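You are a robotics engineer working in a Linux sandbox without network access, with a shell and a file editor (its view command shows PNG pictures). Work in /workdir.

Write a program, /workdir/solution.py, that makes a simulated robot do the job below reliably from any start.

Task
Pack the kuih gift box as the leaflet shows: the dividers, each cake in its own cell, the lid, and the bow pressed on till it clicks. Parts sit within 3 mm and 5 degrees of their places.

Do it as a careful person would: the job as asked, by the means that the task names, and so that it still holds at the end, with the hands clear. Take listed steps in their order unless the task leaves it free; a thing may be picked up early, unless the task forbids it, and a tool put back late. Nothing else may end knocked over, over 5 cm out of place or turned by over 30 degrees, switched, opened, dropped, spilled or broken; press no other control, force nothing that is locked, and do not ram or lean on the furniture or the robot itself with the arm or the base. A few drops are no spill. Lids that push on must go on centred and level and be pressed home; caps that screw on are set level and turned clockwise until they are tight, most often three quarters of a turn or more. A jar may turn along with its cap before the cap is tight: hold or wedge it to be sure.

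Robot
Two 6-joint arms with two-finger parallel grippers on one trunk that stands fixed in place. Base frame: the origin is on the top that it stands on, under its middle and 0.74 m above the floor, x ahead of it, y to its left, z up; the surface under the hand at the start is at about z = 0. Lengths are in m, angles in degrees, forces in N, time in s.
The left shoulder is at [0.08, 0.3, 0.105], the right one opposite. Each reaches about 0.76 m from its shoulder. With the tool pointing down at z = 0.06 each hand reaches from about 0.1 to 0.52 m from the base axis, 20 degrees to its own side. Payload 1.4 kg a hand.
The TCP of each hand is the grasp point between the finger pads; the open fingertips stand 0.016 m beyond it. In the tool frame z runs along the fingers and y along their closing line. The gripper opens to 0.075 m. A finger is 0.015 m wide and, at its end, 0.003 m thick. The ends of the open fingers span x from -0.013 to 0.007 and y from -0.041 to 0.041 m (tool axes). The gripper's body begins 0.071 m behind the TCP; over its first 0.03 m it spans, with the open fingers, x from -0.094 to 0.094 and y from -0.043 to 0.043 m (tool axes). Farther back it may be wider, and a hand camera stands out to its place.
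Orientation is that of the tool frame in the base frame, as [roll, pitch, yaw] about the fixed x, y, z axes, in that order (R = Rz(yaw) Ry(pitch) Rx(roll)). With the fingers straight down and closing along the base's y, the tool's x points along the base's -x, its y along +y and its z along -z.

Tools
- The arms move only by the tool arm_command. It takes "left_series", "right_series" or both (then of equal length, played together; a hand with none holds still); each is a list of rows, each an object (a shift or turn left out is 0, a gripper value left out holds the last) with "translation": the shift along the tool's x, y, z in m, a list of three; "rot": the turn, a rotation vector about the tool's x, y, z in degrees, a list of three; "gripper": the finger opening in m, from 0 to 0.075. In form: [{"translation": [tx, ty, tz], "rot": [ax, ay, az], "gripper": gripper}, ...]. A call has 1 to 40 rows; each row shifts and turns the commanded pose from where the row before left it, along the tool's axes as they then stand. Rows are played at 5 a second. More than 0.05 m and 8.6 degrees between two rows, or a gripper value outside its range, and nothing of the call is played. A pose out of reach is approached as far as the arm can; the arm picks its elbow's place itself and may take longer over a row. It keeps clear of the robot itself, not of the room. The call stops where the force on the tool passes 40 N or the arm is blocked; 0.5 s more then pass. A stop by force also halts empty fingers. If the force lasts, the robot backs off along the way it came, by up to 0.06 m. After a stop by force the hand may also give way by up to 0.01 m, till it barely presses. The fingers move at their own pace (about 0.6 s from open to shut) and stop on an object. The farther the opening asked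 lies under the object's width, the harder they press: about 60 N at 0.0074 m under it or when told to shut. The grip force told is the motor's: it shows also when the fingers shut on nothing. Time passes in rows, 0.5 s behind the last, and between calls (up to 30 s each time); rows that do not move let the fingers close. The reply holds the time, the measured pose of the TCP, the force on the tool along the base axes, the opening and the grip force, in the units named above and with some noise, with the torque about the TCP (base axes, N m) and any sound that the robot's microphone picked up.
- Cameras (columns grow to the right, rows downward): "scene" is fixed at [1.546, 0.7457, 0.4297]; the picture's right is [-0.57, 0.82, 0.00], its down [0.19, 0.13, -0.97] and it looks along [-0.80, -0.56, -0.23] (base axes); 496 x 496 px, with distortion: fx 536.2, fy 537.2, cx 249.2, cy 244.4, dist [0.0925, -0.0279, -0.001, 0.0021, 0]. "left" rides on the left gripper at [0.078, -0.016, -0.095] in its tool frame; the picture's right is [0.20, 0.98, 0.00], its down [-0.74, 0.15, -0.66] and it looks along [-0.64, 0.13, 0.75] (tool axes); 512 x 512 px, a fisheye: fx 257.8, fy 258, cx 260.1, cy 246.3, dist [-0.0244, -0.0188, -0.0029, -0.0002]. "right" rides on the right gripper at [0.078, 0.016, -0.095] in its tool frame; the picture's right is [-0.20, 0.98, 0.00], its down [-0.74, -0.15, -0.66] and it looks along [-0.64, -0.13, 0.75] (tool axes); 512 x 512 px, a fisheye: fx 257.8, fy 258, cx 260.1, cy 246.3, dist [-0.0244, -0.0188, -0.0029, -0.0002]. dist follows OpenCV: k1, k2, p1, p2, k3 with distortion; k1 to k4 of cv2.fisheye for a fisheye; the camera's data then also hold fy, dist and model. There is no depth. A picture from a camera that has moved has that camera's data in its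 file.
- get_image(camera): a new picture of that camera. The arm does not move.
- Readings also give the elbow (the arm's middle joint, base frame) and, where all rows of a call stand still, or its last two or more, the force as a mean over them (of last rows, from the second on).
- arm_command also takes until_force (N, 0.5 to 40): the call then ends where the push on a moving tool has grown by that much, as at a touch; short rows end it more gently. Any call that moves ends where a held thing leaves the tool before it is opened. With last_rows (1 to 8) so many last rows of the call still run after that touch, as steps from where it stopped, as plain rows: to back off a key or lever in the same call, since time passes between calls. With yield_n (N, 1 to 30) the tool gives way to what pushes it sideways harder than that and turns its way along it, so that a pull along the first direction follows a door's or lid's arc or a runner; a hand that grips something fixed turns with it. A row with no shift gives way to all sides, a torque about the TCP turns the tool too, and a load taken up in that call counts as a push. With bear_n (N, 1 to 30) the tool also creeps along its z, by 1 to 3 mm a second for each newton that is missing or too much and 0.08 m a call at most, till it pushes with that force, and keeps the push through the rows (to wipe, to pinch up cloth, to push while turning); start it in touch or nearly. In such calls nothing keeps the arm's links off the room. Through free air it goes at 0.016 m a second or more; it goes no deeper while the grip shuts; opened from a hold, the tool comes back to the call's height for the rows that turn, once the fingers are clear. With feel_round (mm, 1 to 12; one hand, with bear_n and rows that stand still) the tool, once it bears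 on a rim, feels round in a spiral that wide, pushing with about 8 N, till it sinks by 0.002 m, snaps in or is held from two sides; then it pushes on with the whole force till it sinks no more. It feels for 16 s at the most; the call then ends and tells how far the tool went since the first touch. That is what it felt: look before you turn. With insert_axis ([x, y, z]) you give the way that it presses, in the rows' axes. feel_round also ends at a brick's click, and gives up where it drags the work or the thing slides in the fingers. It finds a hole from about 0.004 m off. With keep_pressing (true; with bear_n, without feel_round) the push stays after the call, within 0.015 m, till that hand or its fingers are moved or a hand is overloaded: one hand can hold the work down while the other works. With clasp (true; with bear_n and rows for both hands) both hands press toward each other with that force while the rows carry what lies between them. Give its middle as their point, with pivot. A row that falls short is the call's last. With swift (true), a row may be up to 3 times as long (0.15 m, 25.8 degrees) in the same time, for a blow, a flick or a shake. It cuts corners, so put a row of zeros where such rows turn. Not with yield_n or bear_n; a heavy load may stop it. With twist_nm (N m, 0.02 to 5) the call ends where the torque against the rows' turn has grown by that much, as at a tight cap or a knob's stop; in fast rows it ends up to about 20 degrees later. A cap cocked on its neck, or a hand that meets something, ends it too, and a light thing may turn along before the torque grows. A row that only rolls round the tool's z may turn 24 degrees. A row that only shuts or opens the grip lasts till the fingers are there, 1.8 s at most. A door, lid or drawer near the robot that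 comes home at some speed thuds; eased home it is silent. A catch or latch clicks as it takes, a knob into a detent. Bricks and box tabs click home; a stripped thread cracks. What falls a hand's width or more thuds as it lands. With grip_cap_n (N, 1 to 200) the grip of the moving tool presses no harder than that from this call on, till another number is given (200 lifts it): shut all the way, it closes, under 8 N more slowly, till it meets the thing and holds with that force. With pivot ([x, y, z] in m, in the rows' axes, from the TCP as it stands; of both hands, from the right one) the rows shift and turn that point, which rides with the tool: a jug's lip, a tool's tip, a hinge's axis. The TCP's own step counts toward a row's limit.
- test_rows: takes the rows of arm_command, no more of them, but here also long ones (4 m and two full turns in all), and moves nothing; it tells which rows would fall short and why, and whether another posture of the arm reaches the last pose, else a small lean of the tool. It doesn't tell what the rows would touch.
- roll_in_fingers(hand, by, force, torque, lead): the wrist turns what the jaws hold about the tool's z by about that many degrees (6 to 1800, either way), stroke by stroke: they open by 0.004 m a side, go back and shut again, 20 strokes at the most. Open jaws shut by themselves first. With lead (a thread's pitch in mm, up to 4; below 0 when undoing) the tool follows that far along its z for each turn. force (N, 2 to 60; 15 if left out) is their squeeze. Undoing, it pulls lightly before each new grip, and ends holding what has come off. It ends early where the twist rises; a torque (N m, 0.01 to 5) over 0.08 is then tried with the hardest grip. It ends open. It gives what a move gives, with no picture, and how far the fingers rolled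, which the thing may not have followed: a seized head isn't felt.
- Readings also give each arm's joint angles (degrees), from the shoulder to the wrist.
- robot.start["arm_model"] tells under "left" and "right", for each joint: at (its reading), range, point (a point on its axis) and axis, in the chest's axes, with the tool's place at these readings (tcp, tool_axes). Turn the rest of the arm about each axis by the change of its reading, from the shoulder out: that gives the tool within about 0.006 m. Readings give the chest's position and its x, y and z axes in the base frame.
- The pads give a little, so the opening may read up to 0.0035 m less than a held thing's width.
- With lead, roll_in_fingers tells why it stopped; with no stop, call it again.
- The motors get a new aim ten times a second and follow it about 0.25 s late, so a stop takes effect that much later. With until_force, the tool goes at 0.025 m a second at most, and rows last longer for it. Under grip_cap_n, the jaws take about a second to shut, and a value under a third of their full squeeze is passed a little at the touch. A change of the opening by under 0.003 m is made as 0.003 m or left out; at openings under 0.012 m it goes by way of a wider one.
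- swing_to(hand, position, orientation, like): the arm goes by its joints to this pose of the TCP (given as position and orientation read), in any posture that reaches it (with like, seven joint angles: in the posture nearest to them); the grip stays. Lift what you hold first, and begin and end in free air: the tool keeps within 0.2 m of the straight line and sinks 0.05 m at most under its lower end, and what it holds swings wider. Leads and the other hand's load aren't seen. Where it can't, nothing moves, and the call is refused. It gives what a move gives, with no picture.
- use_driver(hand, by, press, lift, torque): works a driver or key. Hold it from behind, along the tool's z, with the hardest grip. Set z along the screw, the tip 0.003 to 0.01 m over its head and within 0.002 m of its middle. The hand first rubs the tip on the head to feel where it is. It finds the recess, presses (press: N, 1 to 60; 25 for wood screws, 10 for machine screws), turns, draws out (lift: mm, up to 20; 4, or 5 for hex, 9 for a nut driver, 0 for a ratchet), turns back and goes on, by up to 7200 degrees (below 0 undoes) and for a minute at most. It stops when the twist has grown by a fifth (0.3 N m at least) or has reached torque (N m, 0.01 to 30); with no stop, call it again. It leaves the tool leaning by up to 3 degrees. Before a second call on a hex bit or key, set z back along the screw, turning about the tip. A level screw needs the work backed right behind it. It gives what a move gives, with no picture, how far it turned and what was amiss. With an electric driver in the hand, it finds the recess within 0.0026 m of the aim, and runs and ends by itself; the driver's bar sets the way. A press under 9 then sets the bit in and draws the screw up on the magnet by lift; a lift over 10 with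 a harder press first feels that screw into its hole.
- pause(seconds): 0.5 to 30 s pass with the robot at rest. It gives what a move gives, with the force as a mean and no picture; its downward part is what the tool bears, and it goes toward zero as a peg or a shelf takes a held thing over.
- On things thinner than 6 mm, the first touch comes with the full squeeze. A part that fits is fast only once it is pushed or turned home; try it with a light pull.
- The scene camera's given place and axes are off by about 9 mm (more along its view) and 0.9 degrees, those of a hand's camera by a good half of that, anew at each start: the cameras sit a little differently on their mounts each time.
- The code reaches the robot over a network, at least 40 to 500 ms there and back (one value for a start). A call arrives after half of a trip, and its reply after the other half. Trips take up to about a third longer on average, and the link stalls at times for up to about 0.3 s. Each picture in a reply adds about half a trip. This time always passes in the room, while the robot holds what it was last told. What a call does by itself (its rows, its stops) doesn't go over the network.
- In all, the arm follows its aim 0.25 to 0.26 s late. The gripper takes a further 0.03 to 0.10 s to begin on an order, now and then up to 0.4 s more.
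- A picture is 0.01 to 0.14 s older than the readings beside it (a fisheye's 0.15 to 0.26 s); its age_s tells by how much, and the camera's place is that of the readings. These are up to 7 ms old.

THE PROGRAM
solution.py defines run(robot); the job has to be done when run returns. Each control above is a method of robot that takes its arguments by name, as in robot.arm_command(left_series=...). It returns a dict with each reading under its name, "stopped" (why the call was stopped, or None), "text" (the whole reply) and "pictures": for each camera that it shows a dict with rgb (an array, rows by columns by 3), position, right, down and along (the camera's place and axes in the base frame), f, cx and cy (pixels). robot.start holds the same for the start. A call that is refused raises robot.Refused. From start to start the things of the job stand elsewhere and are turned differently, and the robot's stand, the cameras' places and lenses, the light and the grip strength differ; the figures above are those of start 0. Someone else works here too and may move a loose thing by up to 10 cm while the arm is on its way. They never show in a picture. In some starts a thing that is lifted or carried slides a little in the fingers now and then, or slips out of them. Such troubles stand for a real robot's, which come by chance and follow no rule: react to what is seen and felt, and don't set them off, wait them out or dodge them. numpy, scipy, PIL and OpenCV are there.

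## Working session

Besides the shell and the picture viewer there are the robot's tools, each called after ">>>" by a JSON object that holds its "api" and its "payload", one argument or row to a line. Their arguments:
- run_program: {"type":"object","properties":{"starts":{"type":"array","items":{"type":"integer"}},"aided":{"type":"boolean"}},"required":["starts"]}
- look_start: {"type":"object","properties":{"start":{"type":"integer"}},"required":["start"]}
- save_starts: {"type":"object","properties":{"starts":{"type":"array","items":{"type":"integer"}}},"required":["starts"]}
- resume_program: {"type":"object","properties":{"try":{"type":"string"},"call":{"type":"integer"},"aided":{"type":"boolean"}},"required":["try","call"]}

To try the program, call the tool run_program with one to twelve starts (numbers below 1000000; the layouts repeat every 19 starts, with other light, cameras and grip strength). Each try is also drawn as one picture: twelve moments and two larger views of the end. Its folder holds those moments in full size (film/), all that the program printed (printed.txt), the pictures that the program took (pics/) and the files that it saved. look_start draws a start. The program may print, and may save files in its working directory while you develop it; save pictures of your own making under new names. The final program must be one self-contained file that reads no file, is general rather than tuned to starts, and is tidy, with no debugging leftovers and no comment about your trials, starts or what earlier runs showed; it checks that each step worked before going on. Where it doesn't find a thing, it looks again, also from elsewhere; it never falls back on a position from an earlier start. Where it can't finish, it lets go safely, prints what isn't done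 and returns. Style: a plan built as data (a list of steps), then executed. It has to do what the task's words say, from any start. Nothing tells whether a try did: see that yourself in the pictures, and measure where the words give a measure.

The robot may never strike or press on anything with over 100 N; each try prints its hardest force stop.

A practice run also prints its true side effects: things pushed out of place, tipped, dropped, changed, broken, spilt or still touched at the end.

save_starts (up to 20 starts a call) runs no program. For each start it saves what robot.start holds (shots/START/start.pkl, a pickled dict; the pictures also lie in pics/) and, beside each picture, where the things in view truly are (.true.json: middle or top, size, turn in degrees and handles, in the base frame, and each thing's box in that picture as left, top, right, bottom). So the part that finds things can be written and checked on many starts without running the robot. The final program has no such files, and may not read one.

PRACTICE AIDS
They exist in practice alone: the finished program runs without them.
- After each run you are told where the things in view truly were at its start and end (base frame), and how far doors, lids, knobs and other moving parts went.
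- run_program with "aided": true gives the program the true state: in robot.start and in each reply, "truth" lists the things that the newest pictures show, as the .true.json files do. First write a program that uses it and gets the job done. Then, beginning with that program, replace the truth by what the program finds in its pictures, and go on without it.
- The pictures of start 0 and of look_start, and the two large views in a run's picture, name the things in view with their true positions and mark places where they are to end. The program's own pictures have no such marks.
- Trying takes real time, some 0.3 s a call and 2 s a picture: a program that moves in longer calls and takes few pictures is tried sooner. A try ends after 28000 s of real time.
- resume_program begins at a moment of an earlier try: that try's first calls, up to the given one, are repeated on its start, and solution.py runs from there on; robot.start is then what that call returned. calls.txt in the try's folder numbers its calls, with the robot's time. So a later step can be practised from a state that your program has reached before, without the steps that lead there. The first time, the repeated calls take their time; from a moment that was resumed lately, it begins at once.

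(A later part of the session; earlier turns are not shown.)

```bash
cd /workdir/dev; wc -l src/*.py; cat src/a_geometry.py src/b_things.py
```

```text
   197 src/a_geometry.py
   180 src/b_things.py
   278 src/c_seeing.py
   159 src/d_belief.py
    96 src/e_eye.py
   140 src/f_arm.py
   200 src/g_world.py
   153 src/h_moves.py
   352 src/i_ways.py
   353 src/j_work.py
    44 src/k_plan.py
  2152 total
import contextlib
import functools
import itertools
from dataclasses import dataclass

import cv2
import numpy as np
from scipy.sparse import csr_matrix
from scipy.sparse.csgraph import dijkstra
from scipy.spatial import ConvexHull, cKDTree
from scipy.spatial.transform import Rotation

DEBUG = False
MM = 0.001
DEG = np.pi / 180


# ---------------------------------------------------------------- rigid motions

def frame(p=(0, 0, 0), R=np.eye(3)):
    """The 4 x 4 pose with origin p and axes R; either may be a stack."""
    p, R = np.asarray(p, float), np.asarray(R, float)
    T = np.zeros(np.broadcast_shapes(p.shape[:-1], R.shape[:-2]) + (4, 4))
    T[..., :3, :3], T[..., :3, 3], T[..., 3, 3] = R, p, 1
    return T


def about(axis, angle):
    """The turn about the x, y or z axis (0, 1, 2), as a pose."""
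    angle = np.asarray(angle, float)
    T, i, j = np.zeros(angle.shape + (4, 4)), (axis + 1) % 3, (axis + 2) % 3
    T[..., axis, axis] = T[..., 3, 3] = 1
    T[..., i, i] = T[..., j, j] = np.cos(angle)
    T[..., j, i], T[..., i, j] = np.sin(angle), -np.sin(angle)
    return T


def shift(x=0., y=0., z=0.):
    return frame(np.stack(np.broadcast_arrays(x, y, z), -1))


def flat(x, y, yaw=0., z=0.):
    return shift(x, y, z) @ about(2, yaw)


def yaw_of(T):
    return np.arctan2(T[..., 1, 0], T[..., 0, 0])


def inv(T):
    R = np.swapaxes(T[..., :3, :3], -1, -2)
    return frame(-(R @ T[..., :3, 3:])[..., 0], R)


def apply(T, points):
    """Points (n x 3) carried by a pose, or by each of a stack of poses."""
    return np.asarray(points) @ np.swapaxes(T[..., :3, :3], -1, -2) + T[..., None, :3, 3]


def twist(x):
    """The pose for six numbers: a shift and a rotation vector."""
    x = np.array(x, float)
    return frame(x[..., :3], Rotation.from_rotvec(x[..., 3:]).as_matrix())


def untwist(T):
    return np.concatenate([T[..., :3, 3], Rotation.from_matrix(T[..., :3, :3]).as_rotvec()], -1)


def apart(a, b):
    """The distance and the angle between two poses."""
    step = untwist(inv(a) @ b)
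    return np.array([norm(step[:3]), norm(step[3:])])


def adjoint(T):
    """Carries a small twist from a pose's own axes to its parent's."""
    R, A = T[:3, :3], np.zeros((6, 6))
    A[:3, :3], A[3:, 3:], A[:3, 3:] = R, R, np.cross(T[:3, 3], R.T).T
    return A


def norm(v):
    return np.linalg.norm(v, axis=-1)


def unit(v):
    return v / (norm(v)[..., None] + 1e-12)


def wrap(angle, period=2 * np.pi):
    return (angle + period / 2) % period - period / 2


def spread(*values):
    """Six standard deviations, given in mm and degrees."""
    return np.array(values) * np.repeat([MM, DEG], 3)


def covariance(sigma):
    """From standard deviations, or from a matrix whose columns are independent ways to be off."""
    return sigma @ sigma.T if sigma.ndim == 2 else np.diag(sigma ** 2)


# ---------------------------------------------------------------- shapes

class Shape:
    """A union of convex solids, each given as (stuff, corners in mm[, whether its outline is used])."""

    def __init__(self, solids):
        self.solids = solids
        self.stuff = np.array([STUFF.index(solid[0]) for solid in solids])
        self.corners = [np.array(solid[1], float) * MM for solid in solids]
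        planes, edges, owners = [], [], []
        for k, (solid, V) in enumerate(zip(solids, self.corners)):
            hull = ConvexHull(V)
            planes.append(np.unique(hull.equations.round(6) + 0., axis=0))
            for i, (triangle, neighbours) in enumerate(zip(hull.simplices, hull.neighbors)):
                for corner, j in enumerate(neighbours):
                    a, b = hull.equations[[i, j], :3]
                    if j > i and a @ b < .9999:
                        edges.append([*V[np.delete(triangle, corner)], a, b])
                        owners.append(k)
        self.planes = np.array([np.resize(p, (max(map(len, planes)), 4)) for p in planes])
        self.edges, self.owners = np.array(edges), np.array(owners)
        self.traced = np.array([len(solid) < 3 or solid[2] for solid in solids])
        every = np.concatenate(self.corners)
        self.low, self.high = every.min(0), every.max(0)
        self.middle, self.radius = (self.low + self.high) / 2, norm(self.high - self.low) / 2

    def hit(self, eye, rays):
        """How far along each ray the shape begins (inf if it is missed), and the stuff met there."""
        far, stuff = np.full(len(rays), np.inf), np.zeros(len(rays), int)
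        near = norm(np.cross(self.middle - eye, unit(rays))) < self.radius
        if near.any():
            slope = np.tensordot(rays[near], self.planes[..., :3], (1, 2))
            t = -(self.planes @ np.r_[eye, 1]) / np.where(slope == 0, 1e-12, slope)
            enter, leave = np.where(slope < 0, t, 0).max(-1), np.where(slope >= 0, t, np.inf).min(-1)
            enter = np.where((enter < leave) & (enter > 0), enter, np.inf)
            far[near], stuff[near] = enter.min(1), self.stuff[enter.argmin(1)]
        return far, stuff

    def gap(self, pose, balls):
        """The least room between the shape and each set of balls (x, y, z, radius), never overstated."""
        local = (balls[..., :3] - pose[:3, 3]) @ pose[:3, :3]
        far = norm(np.maximum(abs(local - self.middle) - (self.high - self.low) / 2, 0))
        near = far < balls[..., 3] + .03
        if near.any():
            sides = (np.tensordot(local[near], self.planes[..., :3], (1, 2)) + self.planes[..., 3]).max(-1).min(-1)
            far[near] = np.where(far[near] > 0, np.maximum(far[near], sides), sides)
        return (far - balls[..., 3]).min(-1)

    def squeezed(self, axis, scale):
        """The shape as it is when it has given way along an axis."""
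        squeeze = np.eye(3) + (scale - 1) * np.outer(axis, axis)
        return Shape([(stuff, np.array(corners) @ squeeze, *rest) for stuff, corners, *rest in self.solids])

    def balls(self):
        """Small balls strung along the shape's edges."""
        points = np.concatenate([np.linspace(a, b, int(norm(b - a) / .015) + 2) for a, b in self.edges[:, :2]])
        points = points[np.unique((points / .008).round(), axis=0, return_index=True)[1]]
        return np.insert(points, 3, MM, 1)


def carry(T, balls):
    centres = apply(T, balls[:, :3])
    return np.concatenate([centres, np.broadcast_to(balls[:, 3:], centres.shape[:-1] + (1,))], -1)


def between(start, end, parts):
    """Poses at these parts of the straight way from one pose to another."""
    parts = np.asarray(parts, float)[:, None]
    turn = twist(parts * untwist(frame(R=end[:3, :3] @ start[:3, :3].T)))[:, :3, :3]
    return frame(start[:3, 3] + parts * (end - start)[:3, 3], turn @ start[:3, :3])


def brick(xs, ys, zs):
    return list(itertools.product(xs, ys, zs))


def lathe(profile, sides=16):
    """Corners of a round solid with this (radius, height) profile."""
    angles = np.arange(sides) * 2 * np.pi / sides
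    grow = 2 / (1 + np.cos(np.pi / sides))
    return [(grow * r * np.cos(a), grow * r * np.sin(a), z) for r, z in profile for a in angles]


def slab(half, corner, zs):
    """Corners of a square layer with cut corners."""
    return [(sx * x, sy * y, z) for sx, sy, z in brick((1, -1), (1, -1), zs)
            for x, y in ((half, half - corner), (half - corner, half))]


def fourfold(solids):
    return [(stuff, apply(about(2, k * np.pi / 2), corners), *rest)
            for k in range(4) for stuff, corners, *rest in solids]
# Colours as they look where the table has the first of them.
COLOUR = dict(table=(185, 150, 140), far=(170, 168, 152), hand=(55, 52, 50), card=(50, 47, 44), floor=(58, 55, 52),
              rib=(140, 122, 75), wood=(100, 70, 36), lemon=(165, 122, 38), white=(175, 168, 152),
              gold=(175, 130, 45), steel=(130, 122, 115), leaf=(58, 98, 35), pink=(205, 100, 135),
              yellow=(160, 115, 30), blue=(78, 98, 158), green=(74, 135, 48), red=(160, 40, 28),
              rice=(125, 122, 102), shade=(60, 55, 45), ribbon=(32, 100, 55), paper=(205, 203, 190), print=(95, 92, 82))
STUFF = list(COLOUR)

PITCH = 61 * MM            # from cell to cell of the box
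FLOOR = 6 * MM             # top of the box's floor
RIM = 38 * MM
LENGTH = 179 * MM          # of a divider
HEIGHT = 22 * MM
LID_SEAT = 26 * MM         # the lid's lower edge when it is on
LID_TOP = 16 * MM
STUD_FOOT = 17.6 * MM      # where the bow rests, over the lid's lower edge


def box_shape():
    wall = [(x, side * y, z) for side in (1, -1) for z in (3, 37.5) for x, y in ((90, 90), (92.6, 91), (91.8, 91.8))]
    ribs = [('rib', [(x, slot + side * y, z) for x in (85.2, 90)
                     for y, z in ((2.1, 6), (5, 6), (2.1, 24.8), (4.4, 29.8), (5, 29.8))])
            for slot in (-30.5, 30.5) for side in (1, -1)]
    return Shape([('floor', brick((-90, 90), (-90, 90), (0, 6)), False)] + fourfold([('card', wall)] + ribs))


def divider_shape(stuff):
    return Shape([(stuff, [(side * x, y, z) for side in (1, -1) for y in (-1.5, 1.5)
                           for x, z in ((87, 0), (89.5, 2.3), (89.5, 20.5), (88, 22))])])


SLOTS = [(tint + ' divider', shift(0, y * MM, 6 * MM))
         for tint, y in (('yellow', -48), ('yellow', -16), ('white', 16), ('white', 48))]


def rack_shape(load=()):
    """The rack's plate and its pairs of blocks, with a load of dividers: (kind, pose)."""
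    blocks = [('wood', brick((x - 10, x + 10), (y - 6.8, y + 6.8), (6, 13)), False)
              for x in (-62, 62) for y in (-48, -16, 16, 48)]
    dividers = [(SHAPES[kind].solids[0][0], apply(pose, SHAPES[kind].corners[0]) / MM) for kind, pose in load]
    return Shape([('wood', brick((-75.5, 75.5), (-59.5, 59.5), (0, 6)))] + blocks + dividers)


def cake_shape(*layers):
    return Shape([(stuff, slab(16, 2.1, zs)) for stuff, zs in layers])


def on_leaflet(u, v, out=0):
    """The point u mm from the leaflet's left edge and v mm up from its foot; x points out of its face."""
    return out - .485 * v, u - 214, .875 * v


STEP_PICTURES = [[(u + 102.5 * (k % 4), v - 88 * (k // 4)) for u, v in ((46, 249), (98, 237), (77, 191), (24, 207))]
                 for k in range(7)]
PICTURES = STEP_PICTURES + [[(90, 87), (158, 72), (133, 12), (66, 32)], [(283, 12), (352, 12), (352, 81), (283, 81)]]


def leaflet_shape():
    board = [on_leaflet(*corner) for corner in brick((0, 428), (0, 303), (-3, 0))]
    return Shape([('paper', board)] + [('print', [on_leaflet(u, v, out) for u, v in picture for out in (0, .3)])
                                       for picture in PICTURES])


# A finger from its tip back: tool z, x of its back edge, and y of its inner and outer faces (mm).
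FINGER = [(14, -1, .2, 2.7), (8, -10, .2, 3.8), (0, -17, .2, 5.3), (-9, -25.6, .8, 6.7), (-16, -31.7, 1.2, 8.7),
          (-28, -43, 2, 13.8), (-40, -52, 2.5, 18.7), (-49, -58, 2.5, 22.5), (-72, -75, 2.5, 24)]
FRONT = 7                  # tool x of the fingers' front faces (mm)


@functools.lru_cache(64)
def hand_shape(opening):
    """The gripper at an opening given in mm."""
    fingers = [('hand', [(x, side * (opening / 2 + y), z) for z, back, inner, outer in FINGER[i:i + 2]
                         for x, y in ((FRONT, 0), (FRONT, outer), (back, inner), (back, inner + 1))], i < 7)
               for side in (1, -1) for i in range(len(FINGER) - 1)]
    return Shape(fingers + [('hand', brick((-90, 8), (-70, 70), (-112, -64)), False),
                            ('hand', brick((-70, -7), (-32, 32), (-220, -112)), False)])


@functools.lru_cache(64)
def hand_balls(opening, camera_y):
    """Balls (x, y, z, radius) that fill the gripper and its camera at an opening given in mm."""
    table, balls = np.array(FINGER, float)[::-1], []
    for z in (13, 8, 2, -5, -13, -23, -36, -52):
        back, outer = (np.interp(z, table[:, 0], table[:, column]) for column in (1, 3))
        for x, r in ((FRONT - outer / 2, outer / 2), ((FRONT + back) / 2, outer / 3), (back + 2, 2)):
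            balls += [(x, side * (opening / 2 + r), z, r) for side in (1, -1)]
    balls += [(x, y, -88, 24) for x in (-68, -44, -20) for y in (-35, 0, 35)]
    balls += [(-44, 0, -125, 36), (-44, 0, -166, 42), (-80, 0, -166, 32)]
    balls += [(78, camera_y, -95, 16), (88, camera_y, -107, 16), (52, camera_y, -112, 11), (26, camera_y / 2, -122, 11), (4, 0, -128, 14)]
    return np.array(balls) * MM


SHAPES = {
    'box': box_shape(),
    'yellow divider': divider_shape('lemon'),
    'white divider': divider_shape('white'),
    'rack': rack_shape(),
    'leaflet': leaflet_shape(),
    'tray': Shape([('leaf', brick((-102, 102), (-102, 102), (0, 3.3)))] + fourfold(
        [('steel', [(x, side * (x - 2), z) for side in (1, -1) for x, z in ((102, 0), (102, 4), (109, 11), (112, 10))])])),
    'pink cake': cake_shape(('pink', (0, 28))),
    'yellow cake': cake_shape(('yellow', (0, 28))),
    'blue cake': cake_shape(('blue', (0, 10)), ('rice', (10, 16)), ('blue', (16, 28))),
    'green cake': cake_shape(('rice', (0, 16)), ('green', (16, 28))),
    'red cake': Shape([('red', lathe([(15.9, 0), (17.5, 8), (16.7, 15), (13.4, 21), (5, 26)]))]),
    'lid': Shape(fourfold([('gold', [(x, side * x, z) for x in (87.6, 91.6) for side in (1, -1) for z in (16, 16.3)])])
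                 + [('gold', lathe([(14.2, 16), (14.2, 17.6)])), ('gold', lathe([(7.8, 17.6), (7.8, 31.3), (6.8, 32.3)]))]),
    'bow': Shape([('ribbon', lathe([(12.3, 0), (12.3, 17.2)])),
                  ('ribbon', lathe([(18, 17.2), (22.7, 22), (22.6, 27), (17, 32), (8, 36.8)]))]),
}

# The turn after which a thing looks the same again, where that is not a quarter turn.
PERIODS = {'yellow divider': 180, 'white divider': 180, 'rack': 180, 'leaflet': 360, 'red cake': 15, 'bow': 15}

# In its cell a cake's sides are in the shade, and its top is what shows.
TOPS = {tint + ' cake': Shape([(tint, slab(16, 2.1, (27.5, 28))), ('shade', slab(16, 2.1, (0, 27.5)), False)])
        for tint in ('pink', 'yellow', 'blue', 'green')}

# What an arm has to keep clear of, where that is more than the eye makes out.
BULKS = {
    'lid': Shape([('gold', brick((-97, 97), (-97, 97), (0, 16))), ('gold', lathe([(8, 16), (8, 32)], 8))]),
    'leaflet': Shape([('paper', [on_leaflet(u, v, 2) for u in (-4, 432) for v in (0, 307)] + brick([-195], (-216, 216), [0])),
                      ('far', brick((-400, -245), (-1500, 1500), (0, 1500)))]),
    'red cake': Shape([('red', lathe([(17.5, 0), (17.5, 26)], 8))]),
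    'bow': Shape([('ribbon', lathe([(12.3, 0), (22.7, 20), (22.7, 30), (8, 37)], 8))]),
}
BULKS = SHAPES | BULKS
TRUNK = Shape([('hand', np.add(lathe([(50, 0), (50, 120)], 8), (30, 20, 0))),
               ('hand', np.add(lathe([(50, 120), (60, 900)], 8), (30, 20, 0)))]
              + [('hand', brick((0, 120), (y - 60, y + 60), (0, 90))) for y in (-300, 300)])


def square(half, z, count=4):
    """Points spread along the sides of a square."""
    side = [(half, y, z) for y in np.linspace(-half, half, 2 * count + 1)[1::2]]
    return np.concatenate([apply(about(2, k * np.pi / 2), side) for k in range(4)])


def ring(radius, z, count=12):
    return lathe([(radius, z)], count)


def cake_look(tint):
    return 0, [(tint, True, ring(7, 22, 6)), (tint, False, ring(36, 14))]


def divider_look(tint):
    along = np.linspace(-70, 70, 8)
    return 180, [(tint, True, [(0, 0, 14)]), (tint, True, brick(along, [0], [14])),
                 (tint, False, brick(along, (-25, 25), [14])), (tint, False, brick((-115, 115), [0], [14]))]


# How each kind is first spotted: the turn after which it repeats (0: no turn is tried), and rows of
# (tint, whether these points have it, points in mm). The first row holds for any turn.
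LOOKS = {
    'box': (0, [('dark', True, ring(75, 25)), ('dark', False, ring(145, 19, 24))]),
    'tray': (90, [('green', True, ring(40, 4) + ring(90, 4)), ('green', True, square(90, 4, 6)),
                  ('green', False, square(125, 8, 6))]),
    'full rack': (360, [('yellow', True, ring(30, 10)), ('yellow', True, brick((-50, -25, 0, 25, 50), (-48, -16), [20])),
                        ('pale', True, brick((-70, -35, 0, 35, 70), (16, 48), [22])),
                        ('table', True, brick((-115, 115), (-48, 0, 48), [10]) + brick((-50, 0, 50), (-90, 90), [8]))]),
    'rack': (360, [('yellow', True, ring(30, 6)), ('yellow', True, brick((-65, -25, 25, 65), (-50, 50), [6])),
                   ('table', True, brick((-105, 105), (-48, 0, 48), [0]) + brick((-50, 0, 50), (-88, 88), [0]))]),
    'lid': (90, [('yellow', True, ring(3, 24, 4)), ('gilt', True, square(91, 16, 8)), ('gilt', False, square(55, 16))]),
    'leaflet': (360, [('paper', True, [(-5, 0, 25)]), ('table', True, [(25, y, 0) for y in range(-200, 201, 50)]),
                      ('paper', False, [on_leaflet(*np.mean(picture, 0)) for picture in PICTURES]),
                      ('paper', True, [on_leaflet(*np.mean(picture, 0) + (du, 0)) for picture in PICTURES
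                                       for du in (-50, 50)])]),
    'bow': (0, [('ribbon', True, ring(10, 25, 6)), ('ribbon', False, ring(42, 20))]),
    'green cake': (0, [('green', True, ring(7, 28, 6)), ('pale', True, brick([17], (-8, 0, 8), (5, 9, 13))),
                       ('bright', True, ring(7, 28, 6))]),
    **{tint + ' cake': cake_look(tint) for tint in ('pink', 'yellow', 'blue', 'red')},
    'yellow divider': divider_look('yellow'),
    'white divider': divider_look('pale'),
}
# The tint of each stuff, and the share of its pixels that usually shows it.
TINT_OF = dict(card=('dark', .7), lemon=('yellow', .9), white=('pale', .55), gold=('gilt', .55), leaf=('green', .7),
               pink=('pink', .55), yellow=('yellow', .95), blue=('blue', .9), green=('green', .9), rice=('pale', .7),
               red=('red', .85), ribbon=('ribbon', .8), paper=('pale', .95), wood=('yellow', .9))
```

```bash
cd /workdir/dev; cat src/j_work.py src/k_plan.py
```

```text
# ---------------------------------------------------------------- the work

TRIES = 7
RUN_UP = 6.1 * MM       # gentle fingers shut 3 mm at a time: from this far off they come to rest 3 mm into a soft thing
SET_DOWN = spread(1.5, 1.5, 1.5, 1, 1, 2)       # how far a thing may move as the fingers shut on it or let it go
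ON_TABLE = spread(2, 2, .3, .1, .1, 1.5)


def batch(steps):
    """The steps to be done with the box in one place: the dividers, or else all that are left."""
    return [step for step in steps if step.family == 'divider'] or steps


class Packer(Planner):
    """Does the steps of the plan, and checks each."""

    def confirm(self, arm, *things):
        """Makes sure by a picture that these things are there, and about where they were thought to be."""
        expected = [thing.pose for thing in things]
        self.look(arm, *things)
        for thing, pose in zip(things, expected):
            if thing.missed or thing.seen < self.looks - 1:
                raise Setback(f'the {thing.kind} is not seen', thing)
            if thing.parent is not arm.tool and self.astray(thing, pose, .012, 10 * DEG):
                raise Setback(f'the {thing.kind} is not where it was')

    @staticmethod
    def astray(thing, pose, *limits):
        """Whether a thing is farther from a pose than a distance or an angle, in all turns of its symmetry."""
        spin = yaw_of(inv(pose) @ thing.pose)
        spin -= wrap(spin, thing.period) * (thing.period > 45 * DEG)
        return (apart(pose @ about(2, spin), thing.pose) > limits).any()

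    def shift_tool(self, arm, *goals, stride=.01):
        if arm.line(*goals, stride=stride):
            raise Setback('the hand was stopped')

    def lower(self, arm, *goals, within=6 * MM, stride=.004):
        """Lowers a held part slowly, and makes sure that it has not come to rest on something."""
        self.shift_tool(arm, *goals, stride=stride)
        if (arm.pose - goals[-1])[2, 3] > within:
            raise Setback(f'the {arm.held.kind} is caught on its way down')

    def back_off(self, arm):
        """Lifts the tool clear: straight up, or backward too where the reach runs out."""
        upward = raised(arm.pose, .05)
        if arm.strain(arm.joints_for(upward)) < .6:
            self.shift_tool(arm, upward)
        else:
            self.shift_tool(arm, *[raised(arm.pose, *lift) for lift in PICK_LIFTS[1:]], stride=.008)

    @staticmethod
    def grips(arm, hold):
        """Whether the shut fingers have a thing of the right width between them."""
        if hold.shut:
            return arm.opening < hold.width + 4 * MM and (arm.opening > hold.shut + MM or arm.squeeze > 2)
        return .35 * hold.width < arm.opening < hold.width + 4 * MM and arm.squeeze > 5

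    def seize(self, arm, thing, grasp):
        """Brings the open fingers round a thing, looking on the way, and shuts them."""
        hold, gape = HOLDS[thing.kind], self.gape(thing)
        self.go(self.use(arm), arm.joints_for(raised(thing.pose @ grasp, *PICK_LIFTS[-1])), grip=gape)
        self.confirm(arm, thing)
        self.shift_tool(arm, raised(thing.pose @ grasp, *PICK_LIFTS[1]))
        self.confirm(arm, thing)
        arm.settle(thing.pose @ grasp, MM * (1 + arm.strain(arm.q)))
        if hold.shut:
            arm.grip(hold.width + RUN_UP)
        arm.grip(hold.shut, hold.force)
        if not self.grips(arm, hold):
            arm.grip(gape)
            raise Setback(f'the grip on the {thing.kind} is amiss', thing)
        arm.held, thing.taken_at = thing, arm.pose
        squared = untwist(inv(arm.pose) @ thing.pose @ grasp) * [1, 0, 1, 0, 1, 0]
        thing.put(arm.tool, arm.pose @ twist(squared) @ inv(grasp), np.zeros(6))
        self.belief.loosen(thing, .6 * thing.play())

    def release(self, arm, parent, spare=8 * MM):
        thing, arm.held = arm.held, None
        thing.put(parent, thing.pose, SET_DOWN)
        arm.grip(HOLDS[thing.kind].width + spare)

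    def lay_flat(self, thing, doubt, parent=None):
        pose = thing.pose
        thing.put(parent, flat(*pose[:2, 3], yaw_of(pose), self.level(thing.kind, pose)), doubt)

    def slide(self, haul):
        """Takes the box by its wall, and leads it over the table."""
        arm = haul.arm
        self.seize(arm, self.box, haul.grasp)
        self.shift_tool(arm, *raised(haul.poses[1:], 1.5 * MM), haul.poses[-1], stride=.012)
        self.release(arm, None, 14 * MM)
        self.lay_flat(self.box, ON_TABLE)
        self.back_off(arm)
        self.confirm(arm, self.box)

    def tug(self, haul):
        """Takes a divider by its tip, swings the rack with it and draws it along its slot."""
        arm, divider, rack = haul.arm, haul.thing, self.rack
        self.seize(arm, divider, haul.grasp)
        rack.home = rack.pose if rack.home is None else rack.home
        poses = haul.poses @ inv(haul.poses[0]) @ arm.pose
        arm.line(*poses[1:], stride=.006)
        arm.line(arm.pose)
        self.release(arm, None, 14 * MM)
        rack.local = divider.pose @ inv(haul.after[divider])
        self.lay_flat(rack, spread(6, 2, .3, .1, .1, 2))
        divider.put(rack, rack.pose @ haul.after[divider], IN_RACK * [3, 2, 1, 4, 1, 4])
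        self.back_off(arm)
        self.confirm(arm, divider)

    def stroke(self, haul):
        """Draws the lid along with a fingertip that bears lightly on it."""
        arm, lid, grasp = self.use(haul.arm), self.lid, haul.grasp
        self.go(arm, arm.joints_for(raised(lid.pose @ grasp, *PICK_LIFTS[-1])), grip=haul.opening)
        self.confirm(arm, lid)
        self.shift_tool(arm, raised(lid.pose @ grasp, *PICK_LIFTS[1]))
        self.confirm(arm, lid)
        start = lid.pose
        arm.settle(raised(start @ grasp, 6 * MM), MM)
        self.shift_tool(arm, raised(start @ grasp, -10 * MM), stride=.004)
        if abs(arm.pose - start @ grasp)[2, 3] > 4.5 * MM:
            raise Setback('the fingertip has missed the lid', lid)
        touch = arm.pose
        stopped = arm.line(*raised(haul.path[1:] @ inv(haul.path[0]) @ start @ grasp, -10 * MM), stride=.007)
        lid.put(None, frame((arm.pose - touch)[:3, 3] * [1, 1, 0]) @ start, ROUGH / 2)
        if stopped:
            raise Setback('the hand was stopped', lid)
        self.back_off(arm)
        self.inspect(lid)

    def stage(self, steps, hauls=()):
        """Slides the box to where these steps are in good reach, and out of the way of these hauls."""
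        stand = self.stand(steps, hauls)
        if stand:
            drag, turn = stand
            if (apart(drag.path[0], drag.path[-1]) > (.008, 2 * DEG)).any():
                self.slide(drag)
            self.box.relabel(turn)

    def draw_dividers(self, steps):
        """Brings far dividers within reach; the box makes way if need be."""
        self.stage(steps, self.tugs(self.box))
        for _ in range(6):
            hauls = self.tugs()
            if not hauls:
                return
            self.tug(hauls[0])

    def draw_lid(self, steps):
        """Brings a far lid within reach, stroke by stroke; the box makes way if need be."""
        for _ in range(4):
            if self.lid_lack(self.lid.pose) < .02:
                return
            haul, unhindered = self.lid_haul(), self.lid_haul(self.box)
            if unhindered and self.lid_lack(unhindered.path[-1]) < (self.lid_lack(haul.path[-1]) - .015 if haul else np.inf):
                self.stage(steps, [unhindered])
                haul = self.lid_haul()
            if haul is None:
                return
            self.stroke(haul)

    def bearing(self, way, offset):
        """The tool pose that has the held part at its place, but for an offset in the place's axes."""
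        return self.seat(way.thing, way.place) @ offset @ inv(way.thing.local)

    def seat(self, thing, place):
        """A place in the base frame; the bow's goes by the lid as it truly sits."""
        pose = self.box.pose @ place
        return frame(apply(self.lid.pose, [(0, 0, STUD_FOOT)])[0], pose[:3, :3]) if thing is self.bow else pose

    def set_cake(self, way):
        arm = way.arm
        self.shift_tool(arm, self.bearing(way, shift(z=.04)))
        self.confirm(arm, way.thing, self.box)
        self.lower(arm, self.bearing(way, shift(z=.038)), self.bearing(way, shift(z=.005)), stride=.008)
        arm.settle(self.bearing(way, shift(z=.003)), .7 * MM)
        arm.line(self.bearing(way, shift(z=-MM)))
        self.release(arm, self.box)
        self.lay_flat(way.thing, ON_TABLE, self.box)

    def slot_divider(self, way):
        """Dips the far end in behind the rim, leads it to the far wall and lowers the near end after it."""
        arm, ahead = way.arm, -np.sign(way.grasp[0, 0])

        def pose(height, along, dip):
            far_end = shift(ahead * LENGTH / 2)
            return self.bearing(way, shift(ahead * along, 0, height - FLOOR) @ far_end @ about(1, ahead * dip * DEG) @ inv(far_end))

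        self.shift_tool(arm, pose(.05, -.009, 2), pose(.036, -.009, 4.5))
        for height in (.033, .032):
            self.confirm(arm, way.thing, self.box)
            arm.settle(pose(height, -.009, 4.5), MM, .12)
        heights = FLOOR + np.arange(0, .011, MM)
        q = arm.joints_for(np.array([pose(height, 0, 0) for height in heights]))
        low = heights[np.argmax(np.r_[self.room(arm, q, .011)[:-1] > MM, True])]
        self.shift_tool(arm, pose(.032, .002, 4.5), stride=.004)
        self.lower(arm, pose(.031, .003, 0), pose(.02, .003, 0))
        self.lower(arm, pose(low - 2 * MM, .002, 0), within=7 * MM)
        self.release(arm, self.box)
        way.thing.put(self.box, self.box.pose @ way.place, IN_SLOTS)

    def press_on(self, way):
        """Lowers the lid or the bow onto its seat, centred and level; the lid is pressed home as it is held."""
        arm, under = way.arm, self.lid if way.thing is self.bow else self.box
        self.shift_tool(arm, self.bearing(way, shift(z=.024)))
        for height in (.019, .018):
            self.confirm(arm, way.thing, under)
            arm.settle(self.bearing(way, shift(z=height)), .7 * MM, way.thing.shape.radius)
        self.shift_tool(arm, self.bearing(way, shift(z=.004)), stride=.004)
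        self.clicked = arm.press(15 if way.thing is self.lid else 2) and way.thing is self.bow
        self.release(arm, self.box, 12 * MM)

    def click_bow(self):
        """Presses on the bow's top with the shut fingertips till it clicks."""
        top = lambda: apply(self.bow.pose, [(0, 0, self.bow.shape.high[2])])[0]
        arm, pose = self.poke(top())
        self.go(self.use(arm), arm.joints_for(raised(pose, .03)))
        arm.grip(0, 20)
        self.confirm(arm, self.bow, self.lid)
        pose = frame(top() - (pose @ [.003, 0, .0145, 0])[:3], pose[:3, :3])
        arm.settle(raised(pose, .005))
        self.shift_tool(arm, pose)
        self.clicked = arm.press(37)
        self.back_off(arm)
        self.look(arm, self.bow, self.lid)

    def sits(self, step, within=2.2 * MM):
        """Whether the step's part is seen at its place; before saying no, looks again from elsewhere."""
        thing = self.packed.get(step)
        if thing is None or thing.parent is not self.box:
            return False
        for again in (False, True):
            if again or thing.seen != self.looks or step.family == 'divider':
                self.inspect(thing)
            if step.family == 'divider':
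                ends = apply(inv(self.box.pose @ step.place) @ thing.pose, brick((-.085, .085), [0], [HEIGHT]))
                if (abs(ends[:, 1:] - [0, HEIGHT]) < 3.5 * MM).all():
                    thing.put(self.box, self.box.pose @ step.place, SNUG)
                    return True
            elif not self.astray(thing, self.seat(thing, step.place), within, 3.5 * DEG):
                return True
        return False

    def choose(self, step, ahead):
        """A way to do a step; the lid or the box is first brought within reach where that is needed."""
        way = self.way(step)
        if step.kind == 'lid' and self.lid.parent is None and not (way and way.cost < 1.5):
            self.draw_lid([step])
            way = self.way(step)
        if way is None:
            self.stage(batch([step, *ahead]))
            way = self.way(step)
        if way is None:
            raise Setback(f'there is no way to take the {step.kind} to its place', *self.spares(step))
        return way

    def bring(self, step, way):
        """Takes a part and brings it to its place."""
        arm, thing = way.arm, way.thing
        if arm.held is None:
            self.seize(arm, thing, way.grasp)
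            self.packed[step] = thing
            self.back_off(arm)
            self.confirm(arm, thing)
        self.go(self.use(arm), arm.joints_for(self.bearing(way, shift(z=PUT_LIFTS[-1][0]))))
        self.confirm(arm, thing, self.lid if thing is self.bow else self.box)
        dict(divider=self.slot_divider, cake=self.set_cake, lid=self.press_on, bow=self.press_on)[step.family](way)
        self.back_off(arm)
        self.look(arm, thing, *[self.box] * (not self.covered(self.box)))

    def pack(self, step, ahead):
        """Does a step, unless it is done, and checks it."""
        within = dict(lid=3.5, bow=3.5).get(step.kind, 2.2) * MM
        if not self.sits(step, within):
            self.bring(step, self.choose(step, ahead))
            if not self.sits(step, within):
                raise Setback(f'the {step.kind} does not sit right')
        if step.kind == 'bow' and not self.clicked:
            self.click_bow()
            if not (self.clicked and self.sits(step, within)):
                raise Setback('the bow has not clicked home')

    def recover(self, doubted):
        """Gets the hands clear after a setback, and looks for what is in doubt."""
        for arm in self.arms:
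            thing = arm.held
            if thing:
                arm.send(arm.aim[None].repeat(4, 0))
            if thing is self.box:
                self.release(arm, None, 14 * MM)
                self.lay_flat(thing, ON_TABLE)
            elif thing and not self.grips(arm, HOLDS[thing.kind]):
                arm.held, doubted = None, {thing, *doubted}
                self.lay_flat(thing, ROUGH)
            if arm.pose[2, 3] < .07:
                self.back_off(arm)
        for thing in doubted:
            arm = self.holder(thing)
            if arm:
                self.park(arm)
                if self.look(arm, thing):
                    continue
                self.put_back(arm)
            self.inspect(thing)

    def put_back(self, arm):
        """Returns a held part to where it was taken from."""
        thing = arm.held
        self.go(self.use(arm), arm.joints_for(raised(thing.taken_at, *PICK_LIFTS[-1])))
        self.shift_tool(arm, *[raised(thing.taken_at, *lift) for lift in PICK_LIFTS[1::-1]], stride=.004)
        self.release(arm, None)
        self.lay_flat(thing, 3 * ON_TABLE)
        self.back_off(arm)

    def persist(self, job, *details):
        """Does a job, and takes it up afresh after a setback."""
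        doubted = None
        for self.setbacks in range(TRIES):
            try:
                if doubted is not None:
                    self.recover(doubted)
                return job(*details)
            except (Setback, self.robot.Refused) as setback:
                print('Setback:', setback)
                doubted = getattr(setback, 'doubted', ())
        raise Setback('too many setbacks')

    def do(self, plan, k):
        step, ahead = plan[k], plan[k + 1:]
        if step.family in ('divider', 'cake') and step.family != plan[k - 1].family:
            alike = batch(plan[k:])
            self.persist(self.draw_dividers if step.family == 'divider' else self.draw_lid, alike)
            self.persist(self.stage, alike)
        for earlier in plan[:k] * (step.kind == 'lid'):
            if earlier.family == 'cake':
                self.persist(self.pack, earlier, [])
        self.persist(self.pack, step, ahead)

    def let_go(self):
        """Puts back what a hand still holds, and tucks both arms in."""
        for arm in self.arms:
            try:
                self.persist(self.withdraw, arm)
            except Setback:
                print(f'The {arm.side} arm could not be tucked in.')

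    def withdraw(self, arm):
        if arm.held:
            self.put_back(arm)
        if arm.pose[2, 3] < .07:
            self.back_off(arm)
        self.park(arm)
# ---------------------------------------------------------------- the plan

@dataclass(eq=False)
class Step:
    """One part of the leaflet: its picture's number, the kind of part and its place in the box's axes."""
    picture: int
    kind: str
    place: np.ndarray

    @property
    def family(self):
        return self.kind.split()[-1]


def in_cell(picture, tint, column, row):
    return Step(picture, tint + ' cake', shift(column * PITCH, row * PITCH, FLOOR))


PLAN = [
    Step(2, 'yellow divider', flat(0, PITCH / 2, 0, FLOOR)),
    Step(2, 'yellow divider', flat(0, -PITCH / 2, 0, FLOOR)),
    Step(3, 'white divider', flat(PITCH / 2, 0, np.pi / 2, FLOOR)),
    Step(3, 'white divider', flat(-PITCH / 2, 0, np.pi / 2, FLOOR)),
    in_cell(4, 'yellow', 1, 1), in_cell(4, 'pink', 0, 1), in_cell(4, 'blue', -1, 1),
    in_cell(5, 'red', 0, 0), in_cell(5, 'green', 1, 0), in_cell(5, 'green', -1, 0),
    in_cell(6, 'blue', 1, -1), in_cell(6, 'pink', 0, -1), in_cell(6, 'yellow', -1, -1),
    Step(7, 'lid', shift(z=LID_SEAT)),
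    Step(8, 'bow', shift(z=LID_SEAT + STUD_FOOT)),
]


def run(robot):
    packer, left = Packer(robot), list(PLAN)
    try:
        packer.rise()
        packer.persist(packer.survey)
        for k in range(len(PLAN)):
            packer.do(PLAN, k)
            left.pop(0)
    except Setback as setback:
        print(f'Gave up: {setback}. Not done:', ', '.join(f'{step.kind} (picture {step.picture})' for step in left))
    packer.let_go()
    if not left:
        print('The box is packed.')
```

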